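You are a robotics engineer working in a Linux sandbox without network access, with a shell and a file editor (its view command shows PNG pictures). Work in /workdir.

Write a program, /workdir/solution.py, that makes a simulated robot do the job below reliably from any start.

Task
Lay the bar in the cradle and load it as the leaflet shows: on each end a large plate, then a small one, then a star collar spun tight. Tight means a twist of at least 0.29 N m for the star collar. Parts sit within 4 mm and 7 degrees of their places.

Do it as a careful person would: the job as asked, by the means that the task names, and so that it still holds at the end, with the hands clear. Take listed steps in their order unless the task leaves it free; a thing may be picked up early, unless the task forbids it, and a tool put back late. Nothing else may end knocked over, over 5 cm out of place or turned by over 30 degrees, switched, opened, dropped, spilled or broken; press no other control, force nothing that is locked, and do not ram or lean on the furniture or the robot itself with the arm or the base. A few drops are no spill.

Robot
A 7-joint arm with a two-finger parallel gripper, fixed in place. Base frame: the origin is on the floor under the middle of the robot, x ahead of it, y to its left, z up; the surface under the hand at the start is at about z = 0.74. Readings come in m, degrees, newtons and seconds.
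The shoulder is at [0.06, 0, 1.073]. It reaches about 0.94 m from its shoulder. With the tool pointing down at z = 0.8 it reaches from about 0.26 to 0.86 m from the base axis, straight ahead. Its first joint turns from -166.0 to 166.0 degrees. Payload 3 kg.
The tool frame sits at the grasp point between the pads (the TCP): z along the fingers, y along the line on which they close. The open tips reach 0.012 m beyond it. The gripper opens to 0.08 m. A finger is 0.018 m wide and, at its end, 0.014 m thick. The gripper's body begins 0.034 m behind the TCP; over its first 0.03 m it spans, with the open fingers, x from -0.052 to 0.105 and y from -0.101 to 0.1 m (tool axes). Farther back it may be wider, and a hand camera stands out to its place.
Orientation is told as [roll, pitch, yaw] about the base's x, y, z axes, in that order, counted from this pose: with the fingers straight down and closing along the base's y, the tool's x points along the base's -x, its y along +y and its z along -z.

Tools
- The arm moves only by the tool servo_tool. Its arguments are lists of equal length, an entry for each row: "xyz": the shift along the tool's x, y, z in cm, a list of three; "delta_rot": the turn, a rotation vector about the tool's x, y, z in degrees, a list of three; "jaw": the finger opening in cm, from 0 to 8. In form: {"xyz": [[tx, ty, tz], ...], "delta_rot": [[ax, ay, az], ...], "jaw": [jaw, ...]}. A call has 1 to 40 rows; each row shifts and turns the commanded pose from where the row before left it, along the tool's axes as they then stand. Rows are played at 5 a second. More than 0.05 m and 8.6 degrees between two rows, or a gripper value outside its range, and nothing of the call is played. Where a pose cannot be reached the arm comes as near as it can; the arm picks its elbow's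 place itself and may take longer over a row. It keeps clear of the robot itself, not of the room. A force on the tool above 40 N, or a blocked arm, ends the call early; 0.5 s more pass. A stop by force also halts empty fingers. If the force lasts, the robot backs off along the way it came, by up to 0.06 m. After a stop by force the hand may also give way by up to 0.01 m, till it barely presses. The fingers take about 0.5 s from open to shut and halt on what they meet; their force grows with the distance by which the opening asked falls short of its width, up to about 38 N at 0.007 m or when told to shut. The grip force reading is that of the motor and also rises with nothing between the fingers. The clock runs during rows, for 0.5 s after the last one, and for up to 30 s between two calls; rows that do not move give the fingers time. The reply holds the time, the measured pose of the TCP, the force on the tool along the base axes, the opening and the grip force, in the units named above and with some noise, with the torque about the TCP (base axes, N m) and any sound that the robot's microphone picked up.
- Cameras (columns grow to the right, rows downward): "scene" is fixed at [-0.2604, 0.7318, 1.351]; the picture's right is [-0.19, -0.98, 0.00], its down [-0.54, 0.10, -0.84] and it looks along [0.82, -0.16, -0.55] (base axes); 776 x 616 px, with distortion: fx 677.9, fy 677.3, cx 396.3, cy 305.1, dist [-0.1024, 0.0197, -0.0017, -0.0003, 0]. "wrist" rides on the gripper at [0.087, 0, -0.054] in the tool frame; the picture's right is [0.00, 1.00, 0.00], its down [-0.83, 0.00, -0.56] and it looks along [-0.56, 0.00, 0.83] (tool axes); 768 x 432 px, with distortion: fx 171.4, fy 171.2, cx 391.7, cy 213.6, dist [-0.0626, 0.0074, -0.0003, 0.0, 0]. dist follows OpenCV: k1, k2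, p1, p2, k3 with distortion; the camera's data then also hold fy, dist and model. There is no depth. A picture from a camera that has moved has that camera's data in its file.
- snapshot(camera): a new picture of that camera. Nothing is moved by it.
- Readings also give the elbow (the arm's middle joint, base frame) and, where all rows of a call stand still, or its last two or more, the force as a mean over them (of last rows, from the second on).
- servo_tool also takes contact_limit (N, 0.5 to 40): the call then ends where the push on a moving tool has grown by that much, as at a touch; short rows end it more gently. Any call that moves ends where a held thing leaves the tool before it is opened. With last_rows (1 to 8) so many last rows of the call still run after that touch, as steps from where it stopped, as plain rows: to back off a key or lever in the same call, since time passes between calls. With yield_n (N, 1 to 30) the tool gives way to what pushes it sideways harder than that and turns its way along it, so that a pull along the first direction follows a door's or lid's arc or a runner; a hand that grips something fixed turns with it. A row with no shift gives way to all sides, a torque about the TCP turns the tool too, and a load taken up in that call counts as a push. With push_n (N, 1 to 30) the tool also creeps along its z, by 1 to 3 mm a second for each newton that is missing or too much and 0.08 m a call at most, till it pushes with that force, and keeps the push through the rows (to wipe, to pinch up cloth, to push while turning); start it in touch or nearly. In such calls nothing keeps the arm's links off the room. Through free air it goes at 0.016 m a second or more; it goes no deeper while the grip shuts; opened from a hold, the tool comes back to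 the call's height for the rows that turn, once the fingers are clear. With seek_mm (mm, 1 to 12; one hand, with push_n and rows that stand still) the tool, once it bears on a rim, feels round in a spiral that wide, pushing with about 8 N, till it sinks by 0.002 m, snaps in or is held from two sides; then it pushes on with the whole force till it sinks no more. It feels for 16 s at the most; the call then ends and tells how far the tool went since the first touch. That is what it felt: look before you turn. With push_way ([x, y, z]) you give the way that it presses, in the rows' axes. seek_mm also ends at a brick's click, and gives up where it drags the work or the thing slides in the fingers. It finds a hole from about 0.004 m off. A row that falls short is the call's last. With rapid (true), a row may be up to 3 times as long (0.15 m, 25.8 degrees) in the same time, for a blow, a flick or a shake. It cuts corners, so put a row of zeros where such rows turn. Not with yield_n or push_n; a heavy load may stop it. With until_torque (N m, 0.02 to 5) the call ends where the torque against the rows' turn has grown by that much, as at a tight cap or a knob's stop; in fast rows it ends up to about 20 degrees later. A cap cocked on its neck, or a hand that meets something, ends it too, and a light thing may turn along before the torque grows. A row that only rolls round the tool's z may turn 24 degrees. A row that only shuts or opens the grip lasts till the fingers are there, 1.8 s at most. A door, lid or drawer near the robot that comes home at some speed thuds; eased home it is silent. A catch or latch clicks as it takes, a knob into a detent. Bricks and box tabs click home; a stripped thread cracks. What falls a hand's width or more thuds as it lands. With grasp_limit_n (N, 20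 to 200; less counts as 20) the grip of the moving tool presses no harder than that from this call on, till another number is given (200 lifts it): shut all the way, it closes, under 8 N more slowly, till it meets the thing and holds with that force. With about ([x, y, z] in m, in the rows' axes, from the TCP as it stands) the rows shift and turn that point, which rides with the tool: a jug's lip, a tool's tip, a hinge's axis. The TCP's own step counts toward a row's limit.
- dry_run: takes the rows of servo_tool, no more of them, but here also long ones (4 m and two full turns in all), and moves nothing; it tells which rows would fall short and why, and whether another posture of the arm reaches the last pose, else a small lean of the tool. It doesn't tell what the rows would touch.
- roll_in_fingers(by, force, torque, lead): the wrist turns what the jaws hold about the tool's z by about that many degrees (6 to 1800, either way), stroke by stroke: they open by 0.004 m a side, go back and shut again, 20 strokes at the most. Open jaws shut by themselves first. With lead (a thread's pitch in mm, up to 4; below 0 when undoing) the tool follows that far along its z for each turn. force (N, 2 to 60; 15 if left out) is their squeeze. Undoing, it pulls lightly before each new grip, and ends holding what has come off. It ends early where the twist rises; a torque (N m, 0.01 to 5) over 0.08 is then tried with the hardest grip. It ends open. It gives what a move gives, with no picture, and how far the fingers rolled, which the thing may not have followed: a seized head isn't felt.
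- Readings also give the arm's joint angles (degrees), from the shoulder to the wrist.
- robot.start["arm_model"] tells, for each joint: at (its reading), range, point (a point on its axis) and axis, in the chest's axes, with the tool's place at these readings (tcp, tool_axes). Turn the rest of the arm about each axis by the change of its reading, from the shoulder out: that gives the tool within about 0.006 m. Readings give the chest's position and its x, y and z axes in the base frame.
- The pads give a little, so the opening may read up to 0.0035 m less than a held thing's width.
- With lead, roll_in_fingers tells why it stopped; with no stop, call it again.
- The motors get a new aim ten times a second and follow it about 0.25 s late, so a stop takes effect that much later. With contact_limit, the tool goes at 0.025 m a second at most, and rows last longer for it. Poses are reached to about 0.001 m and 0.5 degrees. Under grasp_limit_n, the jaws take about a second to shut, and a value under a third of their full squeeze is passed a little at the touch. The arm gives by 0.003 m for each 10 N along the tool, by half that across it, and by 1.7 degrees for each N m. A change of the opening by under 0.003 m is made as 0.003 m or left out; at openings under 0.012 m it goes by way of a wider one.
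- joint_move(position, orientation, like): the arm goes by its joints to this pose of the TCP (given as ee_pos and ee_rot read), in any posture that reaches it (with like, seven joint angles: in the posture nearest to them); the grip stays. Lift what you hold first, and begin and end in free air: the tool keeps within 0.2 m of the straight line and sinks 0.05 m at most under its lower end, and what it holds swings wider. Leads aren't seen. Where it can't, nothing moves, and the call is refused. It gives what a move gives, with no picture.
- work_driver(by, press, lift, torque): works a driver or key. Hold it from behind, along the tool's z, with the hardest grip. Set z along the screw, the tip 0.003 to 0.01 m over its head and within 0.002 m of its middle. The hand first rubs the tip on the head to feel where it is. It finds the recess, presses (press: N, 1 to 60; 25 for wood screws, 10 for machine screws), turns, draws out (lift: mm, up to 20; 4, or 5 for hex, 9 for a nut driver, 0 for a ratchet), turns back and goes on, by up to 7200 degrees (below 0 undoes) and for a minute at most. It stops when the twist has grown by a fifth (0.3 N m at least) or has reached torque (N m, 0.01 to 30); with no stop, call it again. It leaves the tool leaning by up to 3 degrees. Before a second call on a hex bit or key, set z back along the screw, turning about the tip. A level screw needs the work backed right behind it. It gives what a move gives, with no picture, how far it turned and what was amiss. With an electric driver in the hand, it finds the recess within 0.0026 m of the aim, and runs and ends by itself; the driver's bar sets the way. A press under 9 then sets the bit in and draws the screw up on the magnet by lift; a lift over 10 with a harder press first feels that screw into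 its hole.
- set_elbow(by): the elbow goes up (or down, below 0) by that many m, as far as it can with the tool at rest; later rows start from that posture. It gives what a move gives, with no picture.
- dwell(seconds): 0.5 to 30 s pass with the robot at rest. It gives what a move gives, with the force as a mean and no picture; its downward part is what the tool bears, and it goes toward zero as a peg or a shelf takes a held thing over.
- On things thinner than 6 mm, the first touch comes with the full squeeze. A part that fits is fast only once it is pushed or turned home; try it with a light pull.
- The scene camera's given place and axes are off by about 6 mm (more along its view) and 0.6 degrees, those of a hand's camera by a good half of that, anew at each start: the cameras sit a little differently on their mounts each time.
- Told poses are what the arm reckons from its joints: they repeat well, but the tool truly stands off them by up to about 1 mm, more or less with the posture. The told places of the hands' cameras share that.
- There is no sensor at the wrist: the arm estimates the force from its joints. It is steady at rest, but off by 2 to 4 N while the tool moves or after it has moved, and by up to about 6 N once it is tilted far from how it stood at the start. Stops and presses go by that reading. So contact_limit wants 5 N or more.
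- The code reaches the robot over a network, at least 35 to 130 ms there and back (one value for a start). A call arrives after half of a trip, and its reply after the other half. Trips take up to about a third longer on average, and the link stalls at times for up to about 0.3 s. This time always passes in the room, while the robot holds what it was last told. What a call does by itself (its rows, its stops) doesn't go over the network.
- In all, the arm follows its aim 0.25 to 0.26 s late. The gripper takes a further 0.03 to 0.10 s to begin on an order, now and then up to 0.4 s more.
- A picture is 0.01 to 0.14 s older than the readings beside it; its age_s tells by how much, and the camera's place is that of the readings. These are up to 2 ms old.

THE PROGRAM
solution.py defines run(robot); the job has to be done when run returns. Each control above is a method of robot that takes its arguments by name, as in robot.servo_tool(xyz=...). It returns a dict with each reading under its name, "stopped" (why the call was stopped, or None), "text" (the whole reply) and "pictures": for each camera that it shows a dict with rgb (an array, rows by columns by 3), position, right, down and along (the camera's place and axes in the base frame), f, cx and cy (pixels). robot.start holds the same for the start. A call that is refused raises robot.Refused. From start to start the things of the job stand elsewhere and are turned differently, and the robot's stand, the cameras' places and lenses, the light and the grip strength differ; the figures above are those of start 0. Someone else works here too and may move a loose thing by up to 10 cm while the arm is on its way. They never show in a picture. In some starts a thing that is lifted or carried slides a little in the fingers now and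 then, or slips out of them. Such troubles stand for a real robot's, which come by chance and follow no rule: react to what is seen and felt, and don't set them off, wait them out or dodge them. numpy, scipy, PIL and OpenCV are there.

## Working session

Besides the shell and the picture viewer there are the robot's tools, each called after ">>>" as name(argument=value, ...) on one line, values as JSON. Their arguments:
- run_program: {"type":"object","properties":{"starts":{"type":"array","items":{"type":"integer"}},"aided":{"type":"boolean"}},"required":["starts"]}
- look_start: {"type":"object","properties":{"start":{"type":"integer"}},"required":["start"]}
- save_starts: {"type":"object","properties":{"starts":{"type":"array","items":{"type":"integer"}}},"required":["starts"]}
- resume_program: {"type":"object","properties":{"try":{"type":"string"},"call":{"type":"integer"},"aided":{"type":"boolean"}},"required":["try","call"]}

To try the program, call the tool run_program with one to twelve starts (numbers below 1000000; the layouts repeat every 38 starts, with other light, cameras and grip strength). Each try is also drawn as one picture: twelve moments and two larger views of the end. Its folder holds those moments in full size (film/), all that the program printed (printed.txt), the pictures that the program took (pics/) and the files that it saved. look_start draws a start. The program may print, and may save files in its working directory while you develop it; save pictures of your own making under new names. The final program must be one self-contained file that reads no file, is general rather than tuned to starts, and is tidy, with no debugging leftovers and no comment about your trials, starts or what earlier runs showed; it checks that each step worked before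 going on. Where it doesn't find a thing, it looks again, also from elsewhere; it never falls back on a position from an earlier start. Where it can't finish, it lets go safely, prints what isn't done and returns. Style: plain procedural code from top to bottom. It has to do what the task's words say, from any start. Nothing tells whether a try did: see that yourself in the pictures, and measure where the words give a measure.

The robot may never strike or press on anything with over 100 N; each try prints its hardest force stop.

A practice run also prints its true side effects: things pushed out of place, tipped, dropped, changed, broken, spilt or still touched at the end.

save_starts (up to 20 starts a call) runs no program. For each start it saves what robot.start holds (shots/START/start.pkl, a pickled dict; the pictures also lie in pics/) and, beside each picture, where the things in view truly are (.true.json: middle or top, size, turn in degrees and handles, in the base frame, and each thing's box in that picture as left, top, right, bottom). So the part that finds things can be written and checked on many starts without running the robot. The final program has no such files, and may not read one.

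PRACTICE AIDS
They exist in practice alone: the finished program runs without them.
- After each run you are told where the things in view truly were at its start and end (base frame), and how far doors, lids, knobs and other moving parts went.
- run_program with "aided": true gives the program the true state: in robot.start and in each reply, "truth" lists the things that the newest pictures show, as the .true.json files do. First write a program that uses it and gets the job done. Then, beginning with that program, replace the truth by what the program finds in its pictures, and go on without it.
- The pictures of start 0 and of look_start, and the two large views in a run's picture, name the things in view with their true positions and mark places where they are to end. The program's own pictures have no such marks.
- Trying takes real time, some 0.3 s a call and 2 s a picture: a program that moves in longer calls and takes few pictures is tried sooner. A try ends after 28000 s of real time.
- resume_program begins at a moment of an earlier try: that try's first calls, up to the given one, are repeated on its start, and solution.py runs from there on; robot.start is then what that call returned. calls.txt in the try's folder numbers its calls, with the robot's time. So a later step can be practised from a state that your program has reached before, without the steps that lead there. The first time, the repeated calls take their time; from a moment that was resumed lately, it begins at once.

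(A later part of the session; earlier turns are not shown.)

View /workdir/out/m0.png

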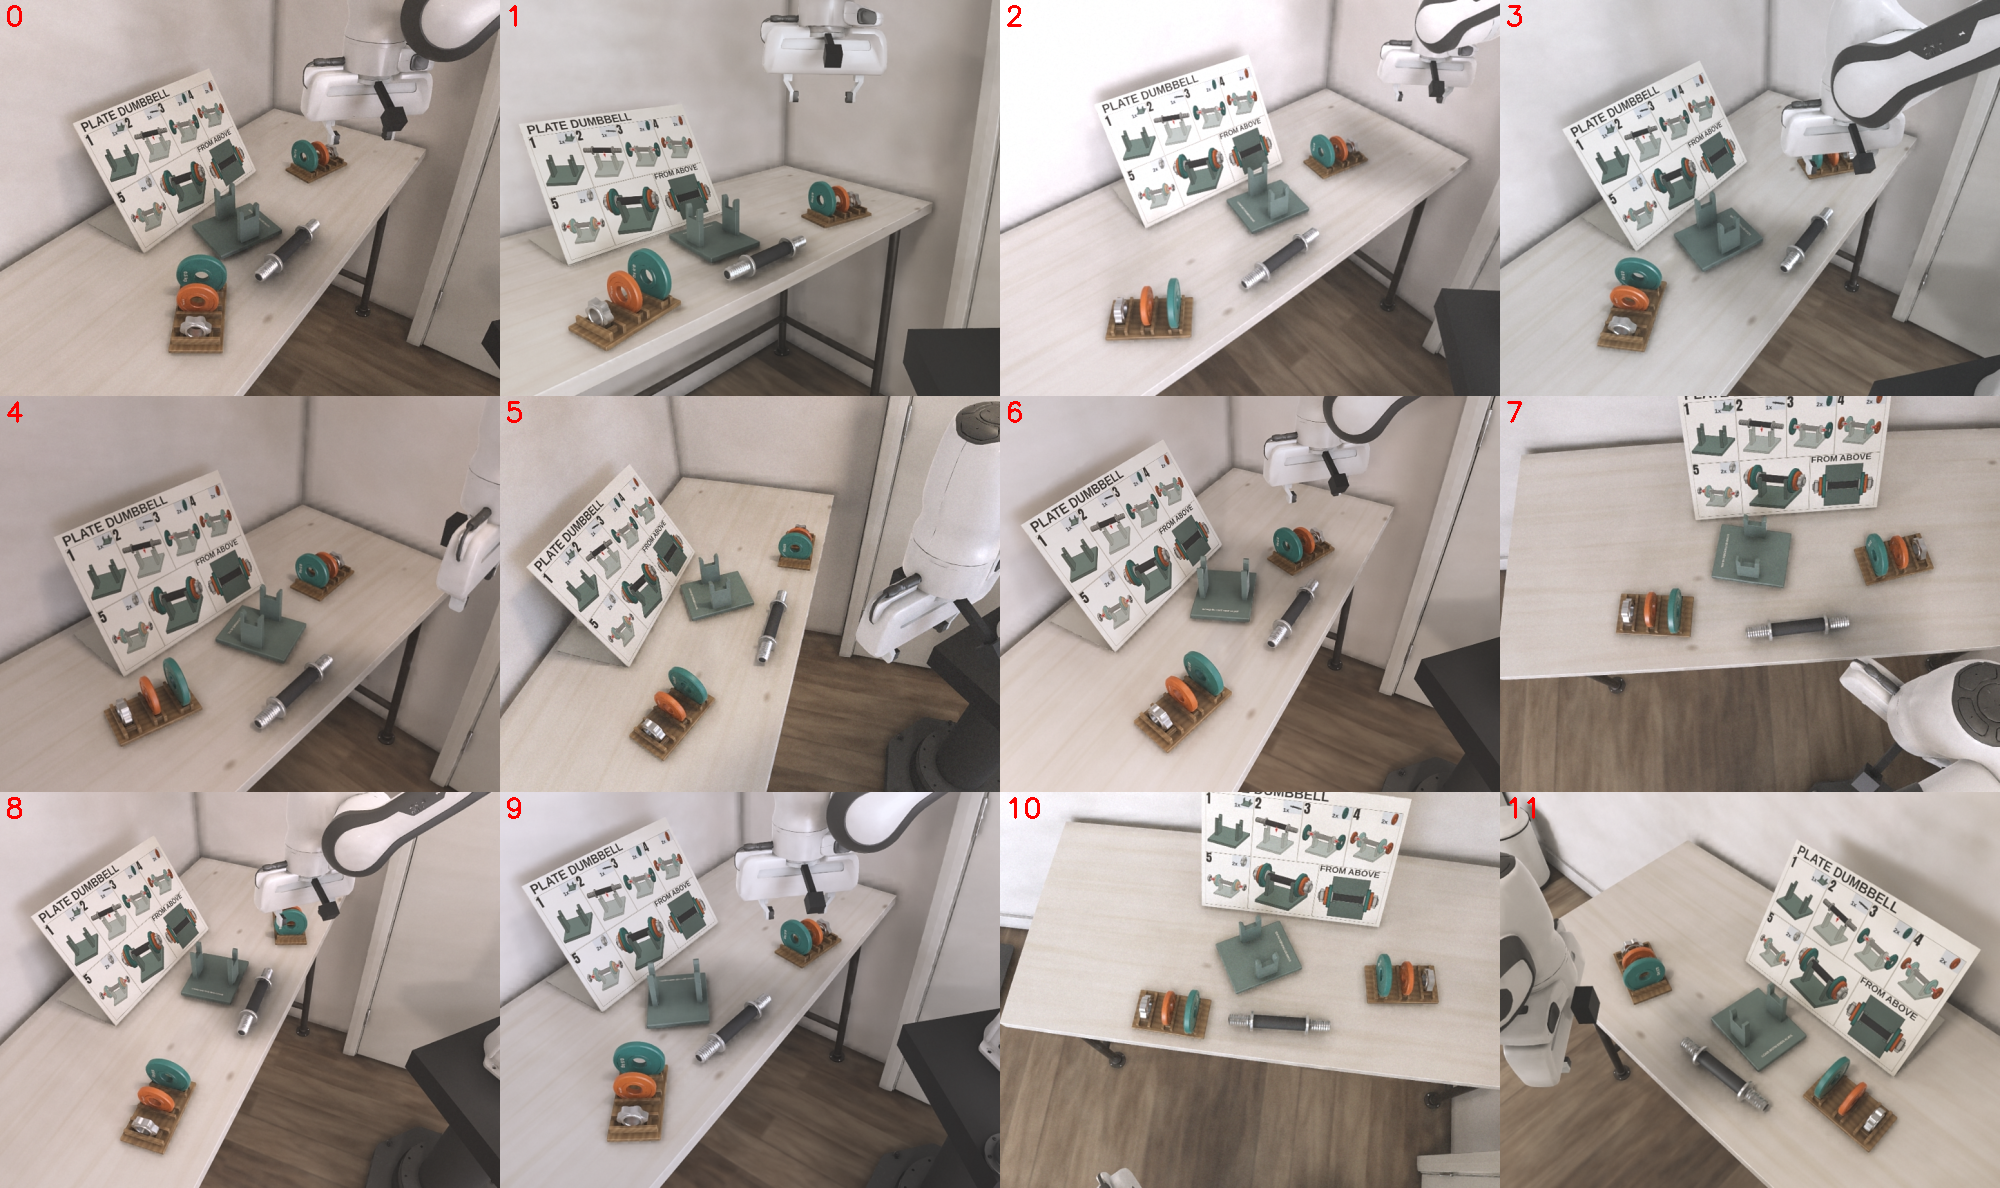

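View /workdir/out/m1.png

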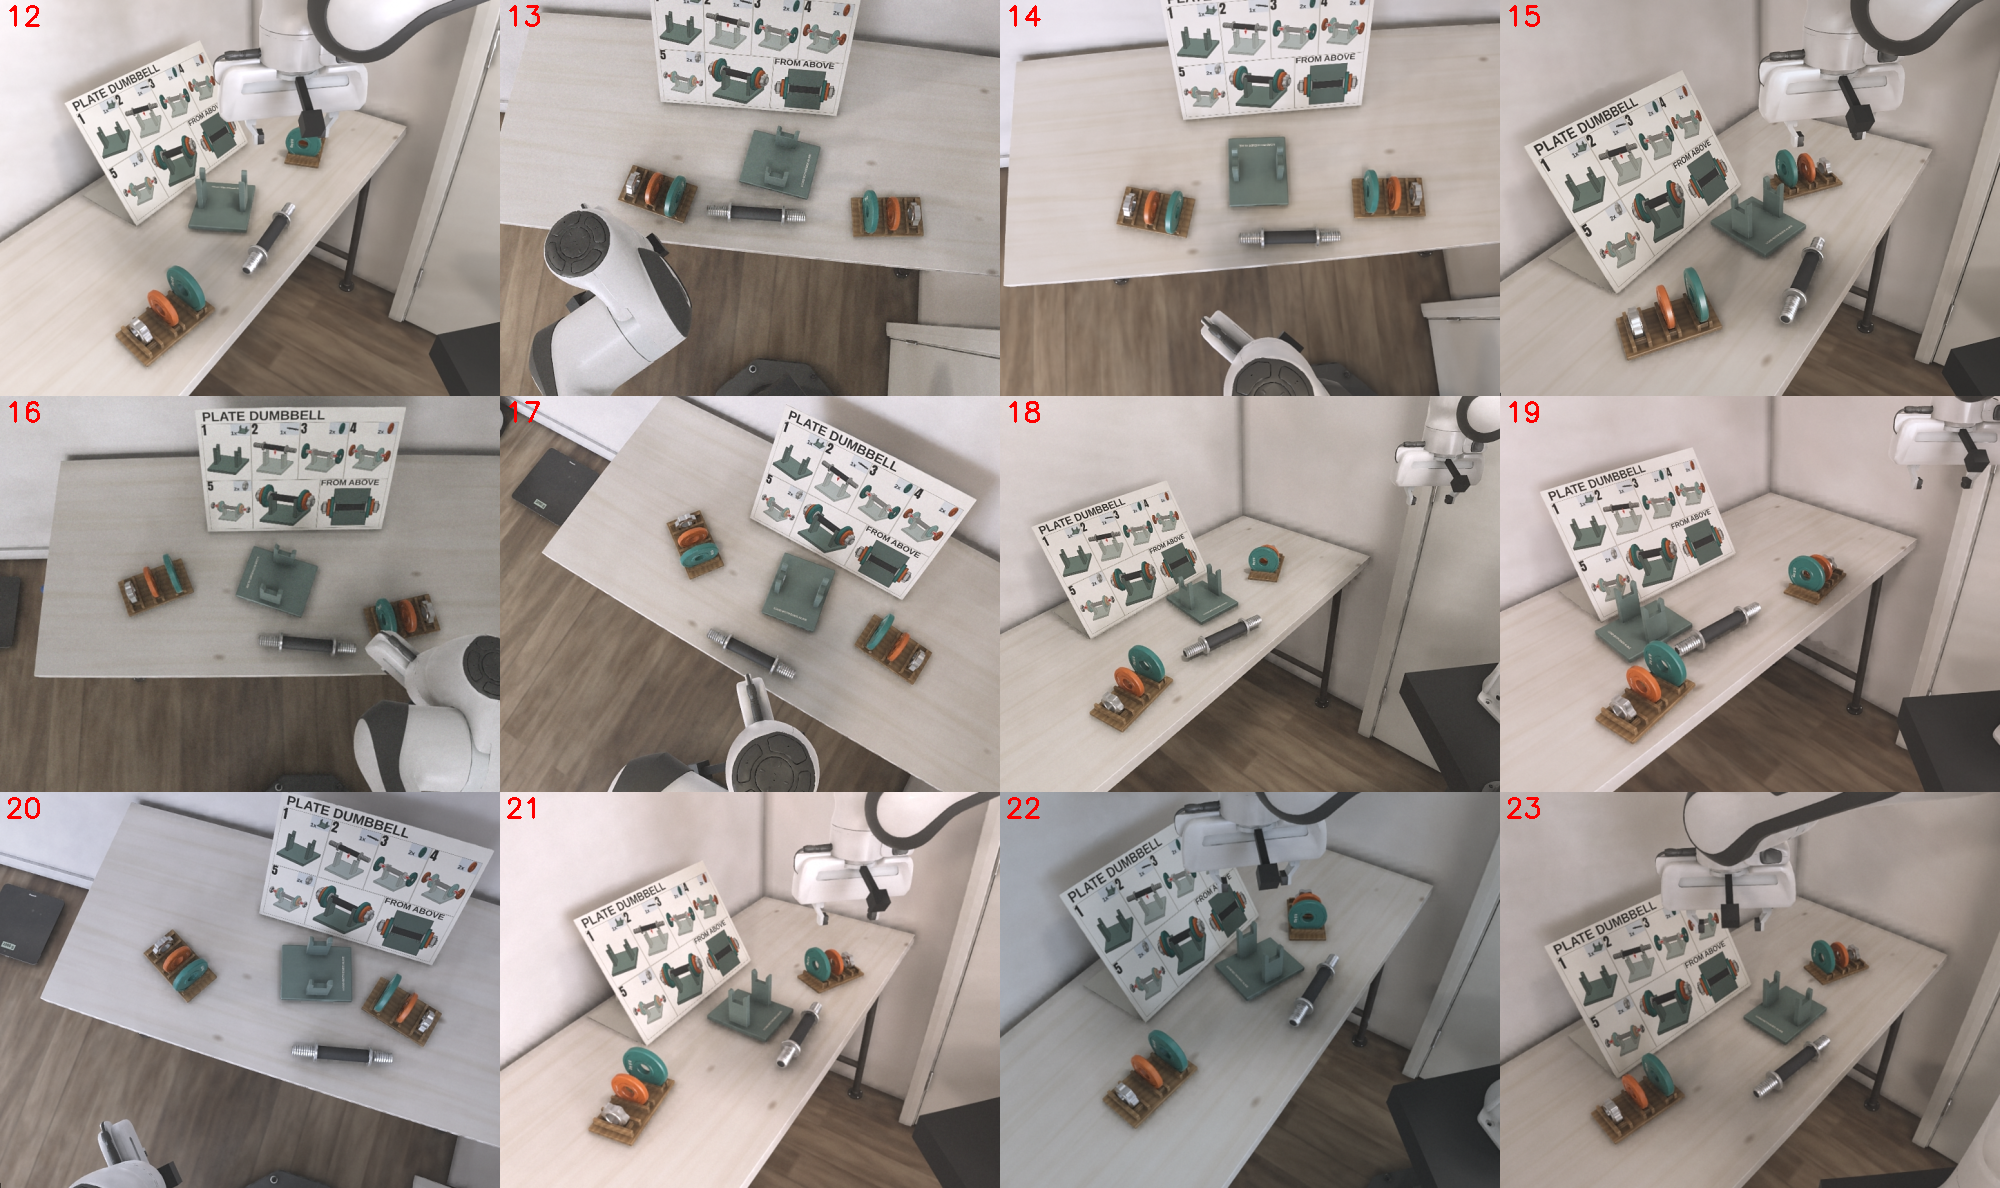

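View /workdir/out/m2.png

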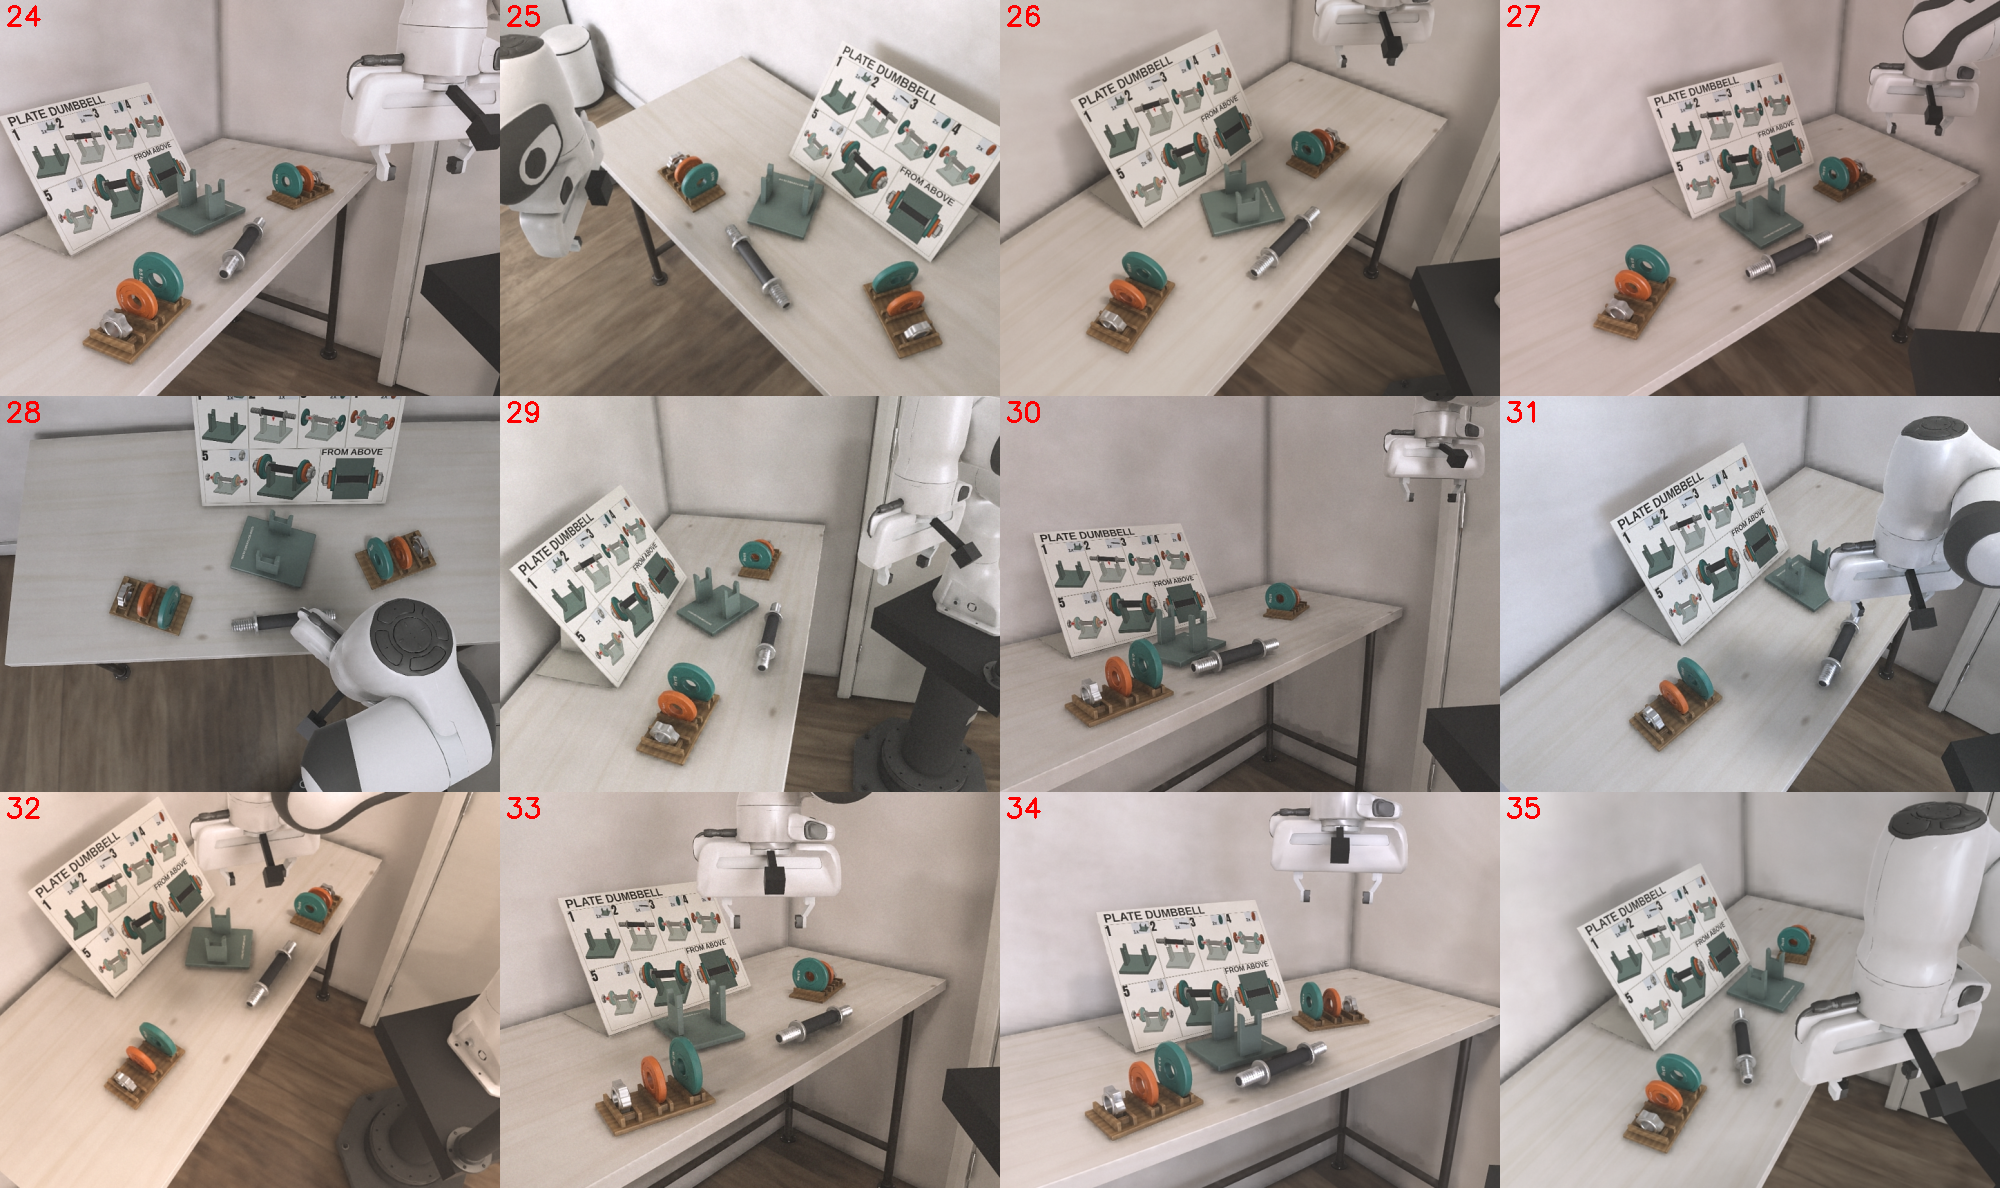

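```bash
cd /workdir; cat > tools/summ2.py <<'E'
import pickle, json, sys, numpy as np
np.set_printoptions(precision=3, suppress=True, linewidth=200)
names=set()
for i in range(40):
    s=pickle.load(open(f'shots/{i}/start.pkl','rb'))
    th={}
    for c in ('scene','wrist'):
        for t in json.load(open(f'shots/{i}/pics/000_{c}.true.json'))['things']:
            th[(t['name'],tuple(t['centre']))]=t
            names.add((t['name'],tuple(t['size']),t['centre'][2]))
    o=f'{i:2d} '
    for k,t in sorted(th.items()):
        x,y,z=t['centre']; r=np.hypot(x-.06,y); a=np.degrees(np.arctan2(y,x-.06))
        if 'cradle' in k[0]: o+=f"CR r{r:.2f} a{a:4.0f} rel{(t['yaw']-a+90)%180-90:4.0f} | "
        if 'bar' in k[0]: o+=f"BAR r{r:.2f} a{a:4.0f} rel{(t['yaw']-a+90)%180-90:4.0f} | "
        if 'collar' in k[0]: o+=f"C r{r:.2f} a{a:4.0f} rel{(t['yaw']-a+90)%180-90:4.0f} | "
        if 'large' in k[0]: o+=f"L r{r:.2f} a{a:4.0f} | "
    print(o)
print(names)
E
python3 tools/summ2.py
```

```text
 0 BAR r0.64 a  57 rel -14 | CR r0.78 a  54 rel -30 | L r0.77 a  69 | L r0.79 a  31 | C r0.76 a  77 rel  86 | C r0.79 a  24 rel  89 | 
 1 BAR r0.54 a  53 rel  -7 | CR r0.69 a  52 rel  80 | L r0.65 a  75 | L r0.64 a  27 | C r0.69 a  83 rel  57 | C r0.66 a  18 rel -81 | 
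 2 BAR r0.57 a  75 rel -27 | CR r0.68 a  61 rel -26 | L r0.74 a  91 | L r0.68 a  42 | C r0.85 a  91 rel  -0 | C r0.67 a  34 rel  86 | 
 3 BAR r0.50 a  29 rel  18 | CR r0.66 a  42 rel -16 | L r0.71 a  59 | L r0.74 a  12 | C r0.69 a  67 rel  90 | C r0.73 a   4 rel  86 | 
 4 BAR r0.59 a  16 rel -14 | CR r0.74 a   6 rel -78 | L r0.79 a  24 | L r0.77 a  -9 | C r0.86 a  29 rel  40 | C r0.80 a -17 rel -76 | 
 5 BAR r0.61 a  56 rel -11 | CR r0.76 a  48 rel -58 | L r0.80 a  70 | L r0.61 a  32 | C r0.87 a  75 rel  34 | C r0.65 a  23 rel -72 | 
 6 BAR r0.51 a  55 rel -11 | CR r0.68 a  54 rel  13 | L r0.66 a  76 | L r0.60 a  37 | C r0.74 a  82 rel  34 | C r0.59 a  27 rel  81 | 
 7 BAR r0.59 a  67 rel -19 | CR r0.78 a  68 rel -35 | L r0.76 a  84 | L r0.69 a  49 | C r0.83 a  89 rel  33 | C r0.70 a  40 rel -81 | 
 8 BAR r0.61 a  53 rel  -2 | CR r0.73 a  49 rel   4 | L r0.76 a  74 | L r0.64 a  28 | C r0.81 a  81 rel  54 | C r0.71 a  21 rel -49 | 
 9 BAR r0.58 a  75 rel -34 | CR r0.72 a  68 rel  18 | L r0.76 a  85 | L r0.54 a  44 | C r0.77 a  92 rel  73 | C r0.53 a  33 rel  84 | 
10 BAR r0.66 a  68 rel -20 | CR r0.82 a  68 rel   7 | L r0.74 a  81 | L r0.73 a  48 | C r0.81 a  87 rel  40 | C r0.74 a  40 rel -84 | 
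11 BAR r0.58 a  55 rel  -8 | CR r0.71 a  55 rel -18 | L r0.71 a  77 | L r0.69 a  40 | C r0.80 a  81 rel  27 | C r0.71 a  31 rel -84 | 
12 BAR r0.60 a  50 rel   3 | CR r0.75 a  46 rel  27 | L r0.69 a  69 | L r0.74 a  25 | C r0.75 a  76 rel  45 | 
13 BAR r0.59 a  63 rel -16 | CR r0.70 a  57 rel -21 | L r0.67 a  77 | L r0.58 a  40 | C r0.75 a  83 rel  32 | C r0.61 a  30 rel -75 | 
14 BAR r0.55 a  59 rel -18 | CR r0.71 a  60 rel  72 | L r0.71 a  77 | L r0.61 a  41 | C r0.79 a  82 rel  31 | C r0.62 a  31 rel -87 | 
15 BAR r0.50 a  53 rel   3 | CR r0.66 a  42 rel  81 | L r0.66 a  66 | L r0.71 a  29 | C r0.75 a  70 rel  25 | C r0.69 a  20 rel  75 | 
16 BAR r0.55 a  56 rel -17 | CR r0.71 a  58 rel -33 | L r0.81 a  75 | L r0.60 a  38 | C r0.83 a  82 rel  68 | C r0.63 a  29 rel -69 | 
17 BAR r0.59 a  59 rel -10 | CR r0.77 a  54 rel  90 | L r0.79 a  72 | L r0.76 a  39 | C r0.89 a  75 rel  18 | C r0.77 a  31 rel -88 | Traceback (most recent call last):
  File "/workdir/tools/summ2.py", line 10, in <module>
    names.add((t['name'],tuple(t['size']),t['centre'][2]))
                               ~^^^^^^^^
KeyError: 'size'
```

```bash
cd /workdir; cat shots/18/pics/000_scene.true.json; echo; cat shots/18/pics/000_wrist.true.json; echo; sed -i "s/names.add((t\['name'\],tuple(t\['size'\]),t\['centre'\]\[2\]))/names.add((t['name'],tuple(t.get('size',())),t['centre'][2]))/" tools/summ2.py; python3 tools/summ2.py | tail -23
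```

```text
{"time_s": 0.0, "things": [{"name": "dumbbell cradle", "centre": [0.492, 0.665, 0.788], "size": [0.13, 0.16, 0.097], "yaw": -52.0, "tilt": 0, "foot_top_z": [0.74, 0.837], "box": [258, 260, 370, 356]}, {"name": "dumbbell bar", "centre": [0.32, 0.612, 0.762], "size": [0.044, 0.044, 0.216], "yaw": -149.0, "tilt": 90, "foot_top_z": [0.737, 0.787], "box": [283, 340, 406, 408]}, {"name": "large weight plate", "centre": [0.203, 0.781, 0.794], "size": [0.092, 0.092, 0.013], "yaw": 55.0, "tilt": 90, "foot_top_z": [0.746, 0.842], "box": [198, 387, 256, 446]}, {"name": "small weight plate", "centre": [0.162, 0.813, 0.784], "size": [0.073, 0.073, 0.012], "yaw": -125.0, "tilt": 90, "foot_top_z": [0.747, 0.822], "box": [177, 421, 224, 468]}, {"name": "large weight plate", "centre": [0.617, 0.476, 0.794], "size": [0.092, 0.092, 0.013], "yaw": -108.0, "tilt": 90, "foot_top_z": [0.746, 0.842], "box": [386, 234, 433, 274]}, {"name": "small weight plate", "centre": [0.665, 0.458, 0.784], "size": [0.073, 0.073, 0.012], "yaw": 72.0, "tilt": 90, "foot_top_z": [0.747, 0.822], "box": [403, 231, 433, 260]}, {"name": "star collar", "centre": [0.119, 0.842, 0.772], "size": [0.048, 0.051, 0.018], "yaw": 138.0, "tilt": 90, "foot_top_z": [0.748, 0.796], "box": [157, 459, 193, 496]}, {"name": "star collar", "centre": [0.715, 0.442, 0.772], "size": [0.048, 0.051, 0.018], "yaw": -25.0, "tilt": 90, "foot_top_z": [0.748, 0.796]}, {"name": "room door", "centre": [0.259, -0.259, 0.999], "handles": [[0.01, -0.395, 0.978]], "moves": "turns", "axis": [0.0, 0.0, -1.0], "pivot": [0.519, 0.035, 1.0], "now": 0.0, "shut_open": [0.0, 100.0], "box": [577, 45, 797, 590]}]}
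{"time_s": 0.0, "things": [{"name": "dumbbell cradle", "centre": [0.492, 0.665, 0.788], "size": [0.13, 0.16, 0.097], "yaw": -52.0, "tilt": 0, "foot_top_z": [0.74, 0.837], "box": [556, 165, 647, 240]}, {"name": "dumbbell bar", "centre": [0.32, 0.612, 0.762], "size": [0.044, 0.044, 0.216], "yaw": -149.0, "tilt": 90, "foot_top_z": [0.737, 0.787], "box": [558, 95, 691, 168]}, {"name": "large weight plate", "centre": [0.203, 0.781, 0.794], "size": [0.092, 0.092, 0.013], "yaw": 55.0, "tilt": 90, "foot_top_z": [0.746, 0.842], "box": [777, 17, 830, 77]}, {"name": "small weight plate", "centre": [0.162, 0.813, 0.784], "size": [0.073, 0.073, 0.012], "yaw": -125.0, "tilt": 90, "foot_top_z": [0.747, 0.822]}, {"name": "large weight plate", "centre": [0.617, 0.476, 0.794], "size": [0.092, 0.092, 0.013], "yaw": -108.0, "tilt": 90, "foot_top_z": [0.746, 0.842], "box": [496, 236, 531, 263]}, {"name": "small weight plate", "centre": [0.665, 0.458, 0.784], "size": [0.073, 0.073, 0.012], "yaw": 72.0, "tilt": 90, "foot_top_z": [0.747, 0.822], "box": [487, 249, 511, 269]}, {"name": "star collar", "centre": [0.119, 0.842, 0.772], "size": [0.048, 0.051, 0.018], "yaw": 138.0, "tilt": 90, "foot_top_z": [0.748, 0.796]}, {"name": "star collar", "centre": [0.715, 0.442, 0.772], "size": [0.048, 0.051, 0.018], "yaw": -25.0, "tilt": 90, "foot_top_z": [0.748, 0.796], "box": [479, 259, 495, 273]}, {"name": "room door", "centre": [0.259, -0.259, 0.999], "handles": [[0.01, -0.395, 0.978]], "moves": "turns", "axis": [0.0, 0.0, -1.0], "pivot": [0.519, 0.035, 1.0], "now": 0.0, "shut_open": [0.0, 100.0], "box": [-70, -48, 378, 474]}]}
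18 BAR r0.66 a  67 rel -36 | CR r0.79 a  57 rel  71 | L r0.79 a  80 | L r0.73 a  41 | C r0.84 a  86 rel  52 | C r0.79 a  34 rel -59 | 
19 BAR r0.62 a  60 rel -20 | CR r0.77 a  65 rel -22 | L r0.66 a  75 | L r0.56 a  37 | C r0.70 a  83 rel  53 | C r0.60 a  27 rel -72 | 
20 BAR r0.53 a  59 rel  -1 | CR r0.72 a  64 rel  -3 | L r0.76 a  86 | L r0.67 a  51 | C r0.86 a  88 rel  11 | C r0.64 a  43 rel  70 | 
21 BAR r0.51 a  46 rel   5 | CR r0.65 a  44 rel -89 | L r0.75 a  67 | L r0.62 a  24 | C r0.78 a  75 rel  66 | C r0.62 a  15 rel  89 | 
22 BAR r0.46 a  40 rel  10 | CR r0.60 a  41 rel -16 | L r0.65 a  70 | L r0.61 a  25 | C r0.71 a  77 rel  47 | C r0.70 a  20 rel -38 | 
23 BAR r0.42 a  33 rel   7 | CR r0.57 a  23 rel  21 | L r0.59 a  58 | L r0.69 a   9 | C r0.63 a  67 rel  56 | C r0.73 a   1 rel -72 | 
24 BAR r0.59 a  67 rel -10 | CR r0.73 a  54 rel -21 | L r0.72 a  81 | L r0.59 a  40 | C r0.78 a  88 rel  45 | C r0.58 a  29 rel  84 | 
25 BAR r0.58 a  61 rel -26 | CR r0.76 a  64 rel -82 | L r0.71 a  79 | L r0.72 a  41 | C r0.78 a  85 rel  40 | C r0.68 a  33 rel  71 | 
26 BAR r0.50 a  68 rel -23 | CR r0.63 a  61 rel -50 | L r0.75 a  82 | L r0.58 a  41 | C r0.80 a  88 rel  55 | C r0.59 a  30 rel -82 | 
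27 BAR r0.52 a  59 rel -18 | CR r0.65 a  53 rel  82 | L r0.74 a  77 | L r0.65 a  33 | C r0.75 a  85 rel  76 | C r0.68 a  24 rel -73 | 
28 BAR r0.59 a  68 rel -19 | CR r0.74 a  64 rel -39 | L r0.73 a  84 | L r0.66 a  46 | C r0.83 a  87 rel  21 | C r0.69 a  38 rel -71 | 
29 BAR r0.52 a  73 rel -27 | CR r0.63 a  60 rel -45 | L r0.73 a  83 | L r0.55 a  42 | C r0.81 a  88 rel  33 | C r0.56 a  31 rel -87 | 
30 BAR r0.62 a  58 rel -21 | CR r0.76 a  58 rel  -3 | L r0.72 a  74 | L r0.78 a  30 | C r0.77 a  80 rel  47 | C r0.84 a  24 rel -59 | 
31 BAR r0.50 a  46 rel   8 | CR r0.69 a  34 rel -88 | L r0.73 a  67 | L r0.62 a  18 | C r0.78 a  74 rel  48 | 
32 BAR r0.51 a  57 rel -11 | CR r0.66 a  53 rel -71 | L r0.72 a  79 | L r0.52 a  33 | C r0.79 a  85 rel  41 | C r0.55 a  22 rel -72 | 
33 BAR r0.50 a  57 rel -17 | CR r0.72 a  66 rel  55 | L r0.66 a  86 | L r0.63 a  39 | C r0.75 a  91 rel  24 | C r0.67 a  31 rel -70 | 
34 BAR r0.61 a  56 rel  -5 | CR r0.74 a  55 rel -11 | L r0.71 a  72 | L r0.77 a  38 | C r0.75 a  80 rel  54 | C r0.76 a  30 rel  83 | 
35 BAR r0.67 a  58 rel  20 | CR r0.70 a  39 rel -86 | L r0.77 a  69 | L r0.75 a  26 | C r0.80 a  76 rel  59 | C r0.80 a  19 rel -60 | 
36 BAR r0.51 a  59 rel -11 | CR r0.69 a  64 rel -42 | L r0.72 a  79 | L r0.57 a  33 | C r0.80 a  85 rel  36 | C r0.64 a  26 rel -50 | 
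37 BAR r0.53 a  57 rel  -6 | CR r0.66 a  57 rel  78 | L r0.64 a  77 | L r0.68 a  43 | C r0.69 a  85 rel  51 | C r0.66 a  34 rel  82 | 
38 BAR r0.64 a  57 rel -14 | CR r0.78 a  54 rel -30 | L r0.77 a  69 | L r0.79 a  31 | C r0.76 a  77 rel  86 | C r0.79 a  24 rel  89 | 
39 BAR r0.54 a  53 rel  -7 | CR r0.69 a  52 rel  80 | L r0.65 a  75 | L r0.64 a  27 | C r0.69 a  83 rel  57 | C r0.66 a  18 rel -81 | 
{('room door', (), 0.999), ('small weight plate', (0.073, 0.073, 0.012), 0.784), ('dumbbell cradle', (0.13, 0.16, 0.097), 0.788), ('leaflet', (0.42, 0.193, 0.265), 0.873), ('plate stand', (0.16, 0.09, 0.022), 0.751), ('dumbbell bar', (0.044, 0.044, 0.216), 0.762), ('star collar', (0.048, 0.051, 0.018), 0.772), ('large weight plate', (0.092, 0.092, 0.013), 0.794)}
```

>>> look_start(start=10)

```text
t: 0.0
ee_pos: [-0.0573, 0.4064, 1.0495]
ee_rot: [0.0, 0.0, 0.0]
force: [0.0, 0.0, 0.0]
wrist_torque: [0.0, 0.0, 0.0]
width: 0.0799
grip_force: 0.0
joint angles: [74.2, -23.3, 30.4, 143.0, 13.6, 58.1, 95.2]
elbow: [0.004, -0.0462, 1.3909]
chest position: [0.0001, -0.0, 1.0731]
chest axes: [[1.0, 0.0, 0.0], [0.0, 1.0, 0.0], [0.0, 0.0, 1.0]]
pictures: runs/003_start10/pics/000_scene.png, runs/003_start10/pics/000_wrist.png
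```

View /workdir/runs/003_start10/pics/000_scene.png

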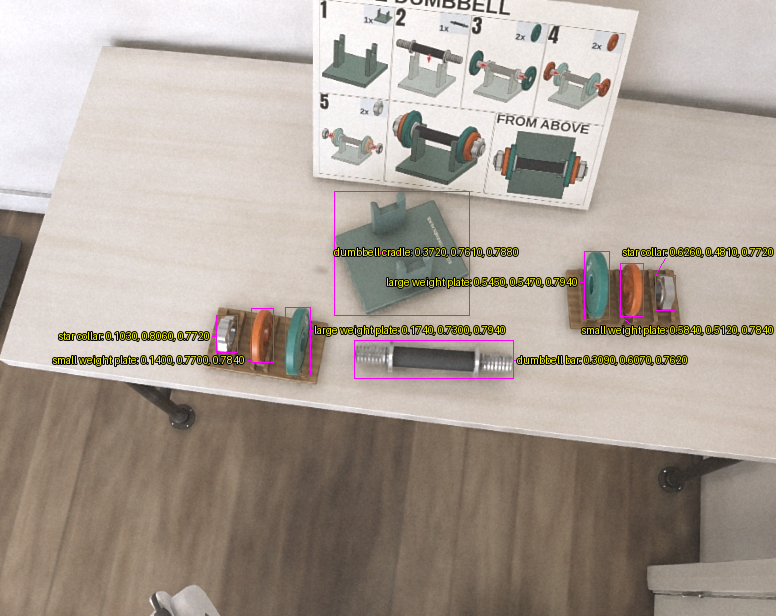

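```bash
cd /workdir; grep -l leaflet shots/*/pics/*.true.json; python3 - <<'E'
import json,glob
for f in sorted(glob.glob('/workdir/shots/*/pics/*.true.json')):
    for t in json.load(open(f))['things']:
        if t['name'] in('leaflet',): print(f,t)
E
```

```text
shots/22/pics/000_scene.true.json
shots/22/pics/000_wrist.true.json
shots/23/pics/000_scene.true.json
shots/23/pics/000_wrist.true.json
shots/6/pics/000_scene.true.json
shots/6/pics/000_wrist.true.json
/workdir/shots/22/pics/000_scene.true.json {'name': 'leaflet', 'centre': [0.619, 0.578, 0.873], 'size': [0.42, 0.193, 0.265], 'yaw': -45.0, 'tilt': 0, 'foot_top_z': [0.74, 1.005], 'box': [90, 47, 402, 360]}
/workdir/shots/22/pics/000_wrist.true.json {'name': 'leaflet', 'centre': [0.619, 0.578, 0.873], 'size': [0.42, 0.193, 0.265], 'yaw': -45.0, 'tilt': 0, 'foot_top_z': [0.74, 1.005], 'box': [369, 169, 590, 356]}
/workdir/shots/23/pics/000_scene.true.json {'name': 'leaflet', 'centre': [0.623, 0.513, 0.873], 'size': [0.42, 0.193, 0.265], 'yaw': -45.0, 'tilt': 0, 'foot_top_z': [0.74, 1.005], 'box': [70, 158, 390, 449]}
/workdir/shots/23/pics/000_wrist.true.json {'name': 'leaflet', 'centre': [0.623, 0.513, 0.873], 'size': [0.42, 0.193, 0.265], 'yaw': -45.0, 'tilt': 0, 'foot_top_z': [0.74, 1.005], 'box': [374, 140, 629, 347]}
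/workdir/shots/6/pics/000_scene.true.json {'name': 'leaflet', 'centre': [0.579, 0.72, 0.873], 'size': [0.42, 0.193, 0.265], 'yaw': -45.0, 'tilt': 0, 'foot_top_z': [0.74, 1.005], 'box': [32, 67, 345, 400]}
/workdir/shots/6/pics/000_wrist.true.json {'name': 'leaflet', 'centre': [0.579, 0.72, 0.873], 'size': [0.42, 0.193, 0.265], 'yaw': -45.0, 'tilt': 0, 'foot_top_z': [0.74, 1.005], 'box': [444, 116, 824, 391]}
```

```bash
cd /workdir; cat > tools/base.py <<'E'
import numpy as np, cv2, pickle, time
from scipy.spatial.transform import Rotation as Rot
np.set_printoptions(precision=4, suppress=True, linewidth=200)
R0 = np.diag([-1., 1., -1.])
UP = np.array([0., 0., 1.])
S = {}
def unit(v): v=np.asarray(v,float); return v/np.linalg.norm(v)
def rot(axis,deg): return Rot.from_rotvec(unit(axis)*np.radians(deg)).as_matrix()
def hdir(deg): return np.array([np.cos(np.radians(deg)),np.sin(np.radians(deg)),0.])
def pose(r=None):
    r=r or S['r']
    return np.array(r['ee_pos']), Rot.from_euler('xyz',r['ee_rot'],degrees=True).as_matrix()@R0
def rpy(R): return Rot.from_matrix(R@R0).as_euler('xyz',degrees=True)
def down(yaw): return rot(UP,yaw)@R0
def note(r,tag=''):
    if 'ee_pos' in r: S['r']=r
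    if 'truth' in r: S['truth']=r['truth']
    print(tag,'t',r.get('t'),'p',r.get('ee_pos'),'rot',r.get('ee_rot'),'F',r.get('force'),'T',r.get('wrist_torque'),'w',r.get('width'),'g',r.get('grip_force'),'q',r.get('joint angles'),'STOP' if r['stopped'] else '',r['stopped'] or '')
    extra=[l for l in r['text'].split('\n') if not l.startswith(('t:','ee_','force:','wrist_t','width','grip_f','joint a','elbow','chest','pictures'))]
    if extra: print('      >>',' | '.join(extra)[:600])
    return r
def rows_to(poses,p,R,step=0.03,ang=7.):
    xyz=[];dr=[]
    for p1,R1 in poses:
        rv=Rot.from_matrix(R.T@R1).as_rotvec()
        n=max(1,int(np.ceil(max(np.linalg.norm(p1-p)/step,np.degrees(np.linalg.norm(rv))/ang))))
        d=(p1-p)/n; dR=Rot.from_rotvec(rv/n).as_matrix()
        for i in range(n):
            xyz.append((100*R.T@d).tolist()); dr.append(np.degrees(rv/n).tolist()); R=R@dR
        p,R=p1,R1
    return xyz,dr
def path(poses,jaw=None,step=0.03,ang=7.,hold=0,tag='',**kw):
    if jaw is not None: S['jaw']=jaw
    p,R=pose()
    xyz,dr=rows_to(poses,p,R,step,ang)
    xyz+=[[0,0,0]]*hold; dr+=[[0,0,0]]*hold
    for i in range(0,len(xyz),40):
        r=note(S['robot'].servo_tool(xyz=xyz[i:i+40],delta_rot=dr[i:i+40],jaw=[S['jaw']*100]*len(xyz[i:i+40]),**kw),tag)
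        if r['stopped']: break
    return r
def go(p,R=None,**kw):
    if R is None: R=pose()[1]
    return path([(np.asarray(p,float),R)],**kw)
def jaw(w,n=3,tag='jaw',**kw):
    S['jaw']=w
    return note(S['robot'].servo_tool(xyz=[[0,0,0]]*n,delta_rot=[[0,0,0]]*n,jaw=[w*100]*n,**kw),tag)
def snap(cam='wrist'):
    r=S['robot'].snapshot(camera=cam)
    if 'truth' in r: S['truth']=r['truth']
    return r
def things(name):
    t=S['truth']; t=t['things'] if isinstance(t,dict) else t
    return [x for x in t if name in x['name']]
def show(name=''):
    for t in things(name): print('   TRUTH',t['name'],t['centre'],t.get('yaw'),t.get('tilt'),{k:v for k,v in t.items() if k not in('name','centre','yaw','tilt','size','box','foot_top_z')})
def init(robot,jaw=None):
    S['robot']=robot; S['r']=robot.start; S['jaw']=0.08 if jaw is None else jaw
    if 'truth' in robot.start: S['truth']=robot.start['truth']
E
cat > exp.py <<'E'
def run(robot):
    init(robot)
    print(robot.start['truth'])
    cr=things('cradle')[0]; bar=things('bar')[0]; cols=things('collar'); Ls=things('large')
    c=np.array(cr['centre']); b=np.array(bar['centre'])
    r=go([b[0],b[1],0.9],down(46),tag='overbar')
    print(r.keys()); print(r['text']); print(list(r['pictures']))
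    r=go([b[0],b[1],0.80],down(46),tag='overbar')
    r=snap(); print(r.keys(), r['text'])
    go([b[0],b[1],0.9],down(46))
    go([c[0],c[1],0.92],down(42))
    go([c[0],c[1],0.87],down(42))
    go([c[0],c[1],0.87],down(132))
    go([c[0],c[1],0.87],down(-48))
    go([c[0],c[1],0.95],down(0))
    for k in cols:
        p=np.array(k['centre']); a=k['yaw']
        go([p[0],p[1],0.95],down(a%180-90))
        go([p[0],p[1],0.86])
        go([p[0],p[1],0.95])
E
cat tools/base.py exp.py > solution.py
```

```text
(no output)
```

>>> run_program(starts=[1], aided=true)

```text
start 1: the program ran to its end; ended at 26 s after 15 calls; force stops 0; side effects: none; picture: runs/004_start1/film.png
truly, at the start (base frame, m): dumbbell cradle middle [0.487, 0.545, 0.788], turned 132.0 degrees; dumbbell bar middle [0.38, 0.43, 0.762], turned -134.0 degrees; large weight plate middle [0.234, 0.628, 0.794], turned 57.0 degrees; small weight plate middle [0.192, 0.659, 0.784], turned -123.0 degrees; large weight plate middle [0.632, 0.293, 0.794], turned -146.0 degrees; small weight plate middle [0.659, 0.249, 0.784], turned 34.0 degrees; star collar middle [0.148, 0.687, 0.772], turned 140.0 degrees; star collar middle [0.689, 0.206, 0.772], turned -63.0 degrees
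truly, at the end (base frame, m): dumbbell cradle middle [0.487, 0.545, 0.788], turned 132.0 degrees; dumbbell bar middle [0.38, 0.43, 0.762], turned -134.0 degrees; large weight plate middle [0.234, 0.628, 0.794], turned 57.0 degrees; small weight plate middle [0.192, 0.659, 0.784], turned -123.0 degrees; large weight plate middle [0.632, 0.293, 0.794], turned -146.0 degrees; small weight plate middle [0.659, 0.249, 0.784], turned 34.0 degrees; star collar middle [0.148, 0.687, 0.772], turned 140.0 degrees; star collar middle [0.689, 0.206, 0.772], turned -63.0 degrees; plate stand middle [0.192, 0.658, 0.751], turned -33.0 degrees; leaflet middle [0.581, 0.75, 0.873], turned -42.0 degrees
ar as the arm can: row 24 (row 24: joint 7 at its end (1 is at the shoulder); short by 0.0 m and 3.0 degrees) | joints allow a turn about the tool's z of: [330.0, 0.0]
 t 17.3 p [0.488, 0.5441, 0.8704] rot [-0.1, 0.1, -64.8] F [0.1, -1.6, -0.4] T [0.42, 0.07, -0.13] w 0.0801 g 0.0 q [-0.8, 91.6, 91.9, 87.3, -91.5, 91.8, -208.7]  
      >> out of reach, approached as far as the arm can: row 1 (row 1: joint 7 at its end (1 is at the shoulder); short by 0.007 m and 6.0 degrees) | joints allow a turn about the tool's z of: [320.0, 0.0]
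 t 18.1 p [0.4879, 0.5441, 0.8708] rot [-0.1, 0.0, -64.9] F [0.3, -1.4, -0.3] T [0.4, 0.06, -0.15] w 0.0801 g 0.1 q [-0.8, 91.5, 91.9, 87.3, -91.5, 91.8, -208.6]  
      >> out of reach, approached as far as the arm can: row 1 (row 1: joint 7 at its end (1 is at the shoulder); short by 0.022 m and 7.0 degrees) | joints allow a turn about the tool's z of: [320.0, 0.0]
 t 21.2 p [0.1478, 0.6848, 0.8578] rot [-0.1, -0.2, -64.9] F [0.3, -1.7, -0.9] T [0.38, -0.16, -0.02] w 0.0801 g 0.1 q [30.4, 83.5, 83.2, 87.6, -83.1, 83.7, -177.9]  
      >> joints allow a turn about the tool's z of: [300.0, -30.0]
 t 22.6 p [0.1476, 0.6872, 0.95] rot [-0.1, -0.1, -64.7] F [-0.3, -1.6, -0.1] T [0.22, -0.04, 0.09] w 0.0801 g 0.0 q [30.7, 77.8, 89.2, 85.6, -77.7, 90.3, -179.1]  
      >> joints allow a turn about the tool's z of: [320.0, -30.0]
 t 24.8 p [0.2888, 0.5604, 0.9504] rot [0.0, -0.1, -40.9] F [-0.2, -1.0, -0.9] T [0.34, -0.01, -0.07] w 0.0801 g 0.0 q [3.1, 92.6, 101.9, 107.4, -89.0, 102.2, -208.9]  
      >> out of reach, approached as far as the arm can: row 7 (row 7: joint 7 at its end (1 is at the shoulder); short by 0.013 m and 2.0 degrees) | joints allow a turn about the tool's z of: [330.0, 0.0]
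 t 25.6 p [0.2951, 0.5529, 0.9491] rot [0.0, -0.1, -41.4] F [0.9, -0.7, -0.4] T [0.04, 0.07, -0.03] w 0.0801 g 0.1 q [2.5, 96.7, 104.2, 108.4, -92.1, 105.6, -208.8]  
      >> out of reach, approached as far as the arm can: row 1 (row 1: joint 2, 7 at its end (1 is at the shoulder); short by 0.019 m and 1.0 degrees) | joints allow a turn about the tool's z of: [320.0, 0.0]
 t 26.4 p [0.3018, 0.545, 0.9498] rot [0.0, -0.2, -41.9] F [1.0, -0.9, -0.7] T [0.02, 0.06, -0.08] w 0.0801 g 0.1 q [1.5, 98.6, 105.4, 109.4, -93.3, 107.4, -208.9]  
      >> out of reach, approached as far as the arm can: row 1 (row 1: joint 2, 7 at its end (1 is at the shoulder); short by 0.019 m and 1.0 degrees) | joints allow a turn about the tool's z of: [320.0, 0.0]
```

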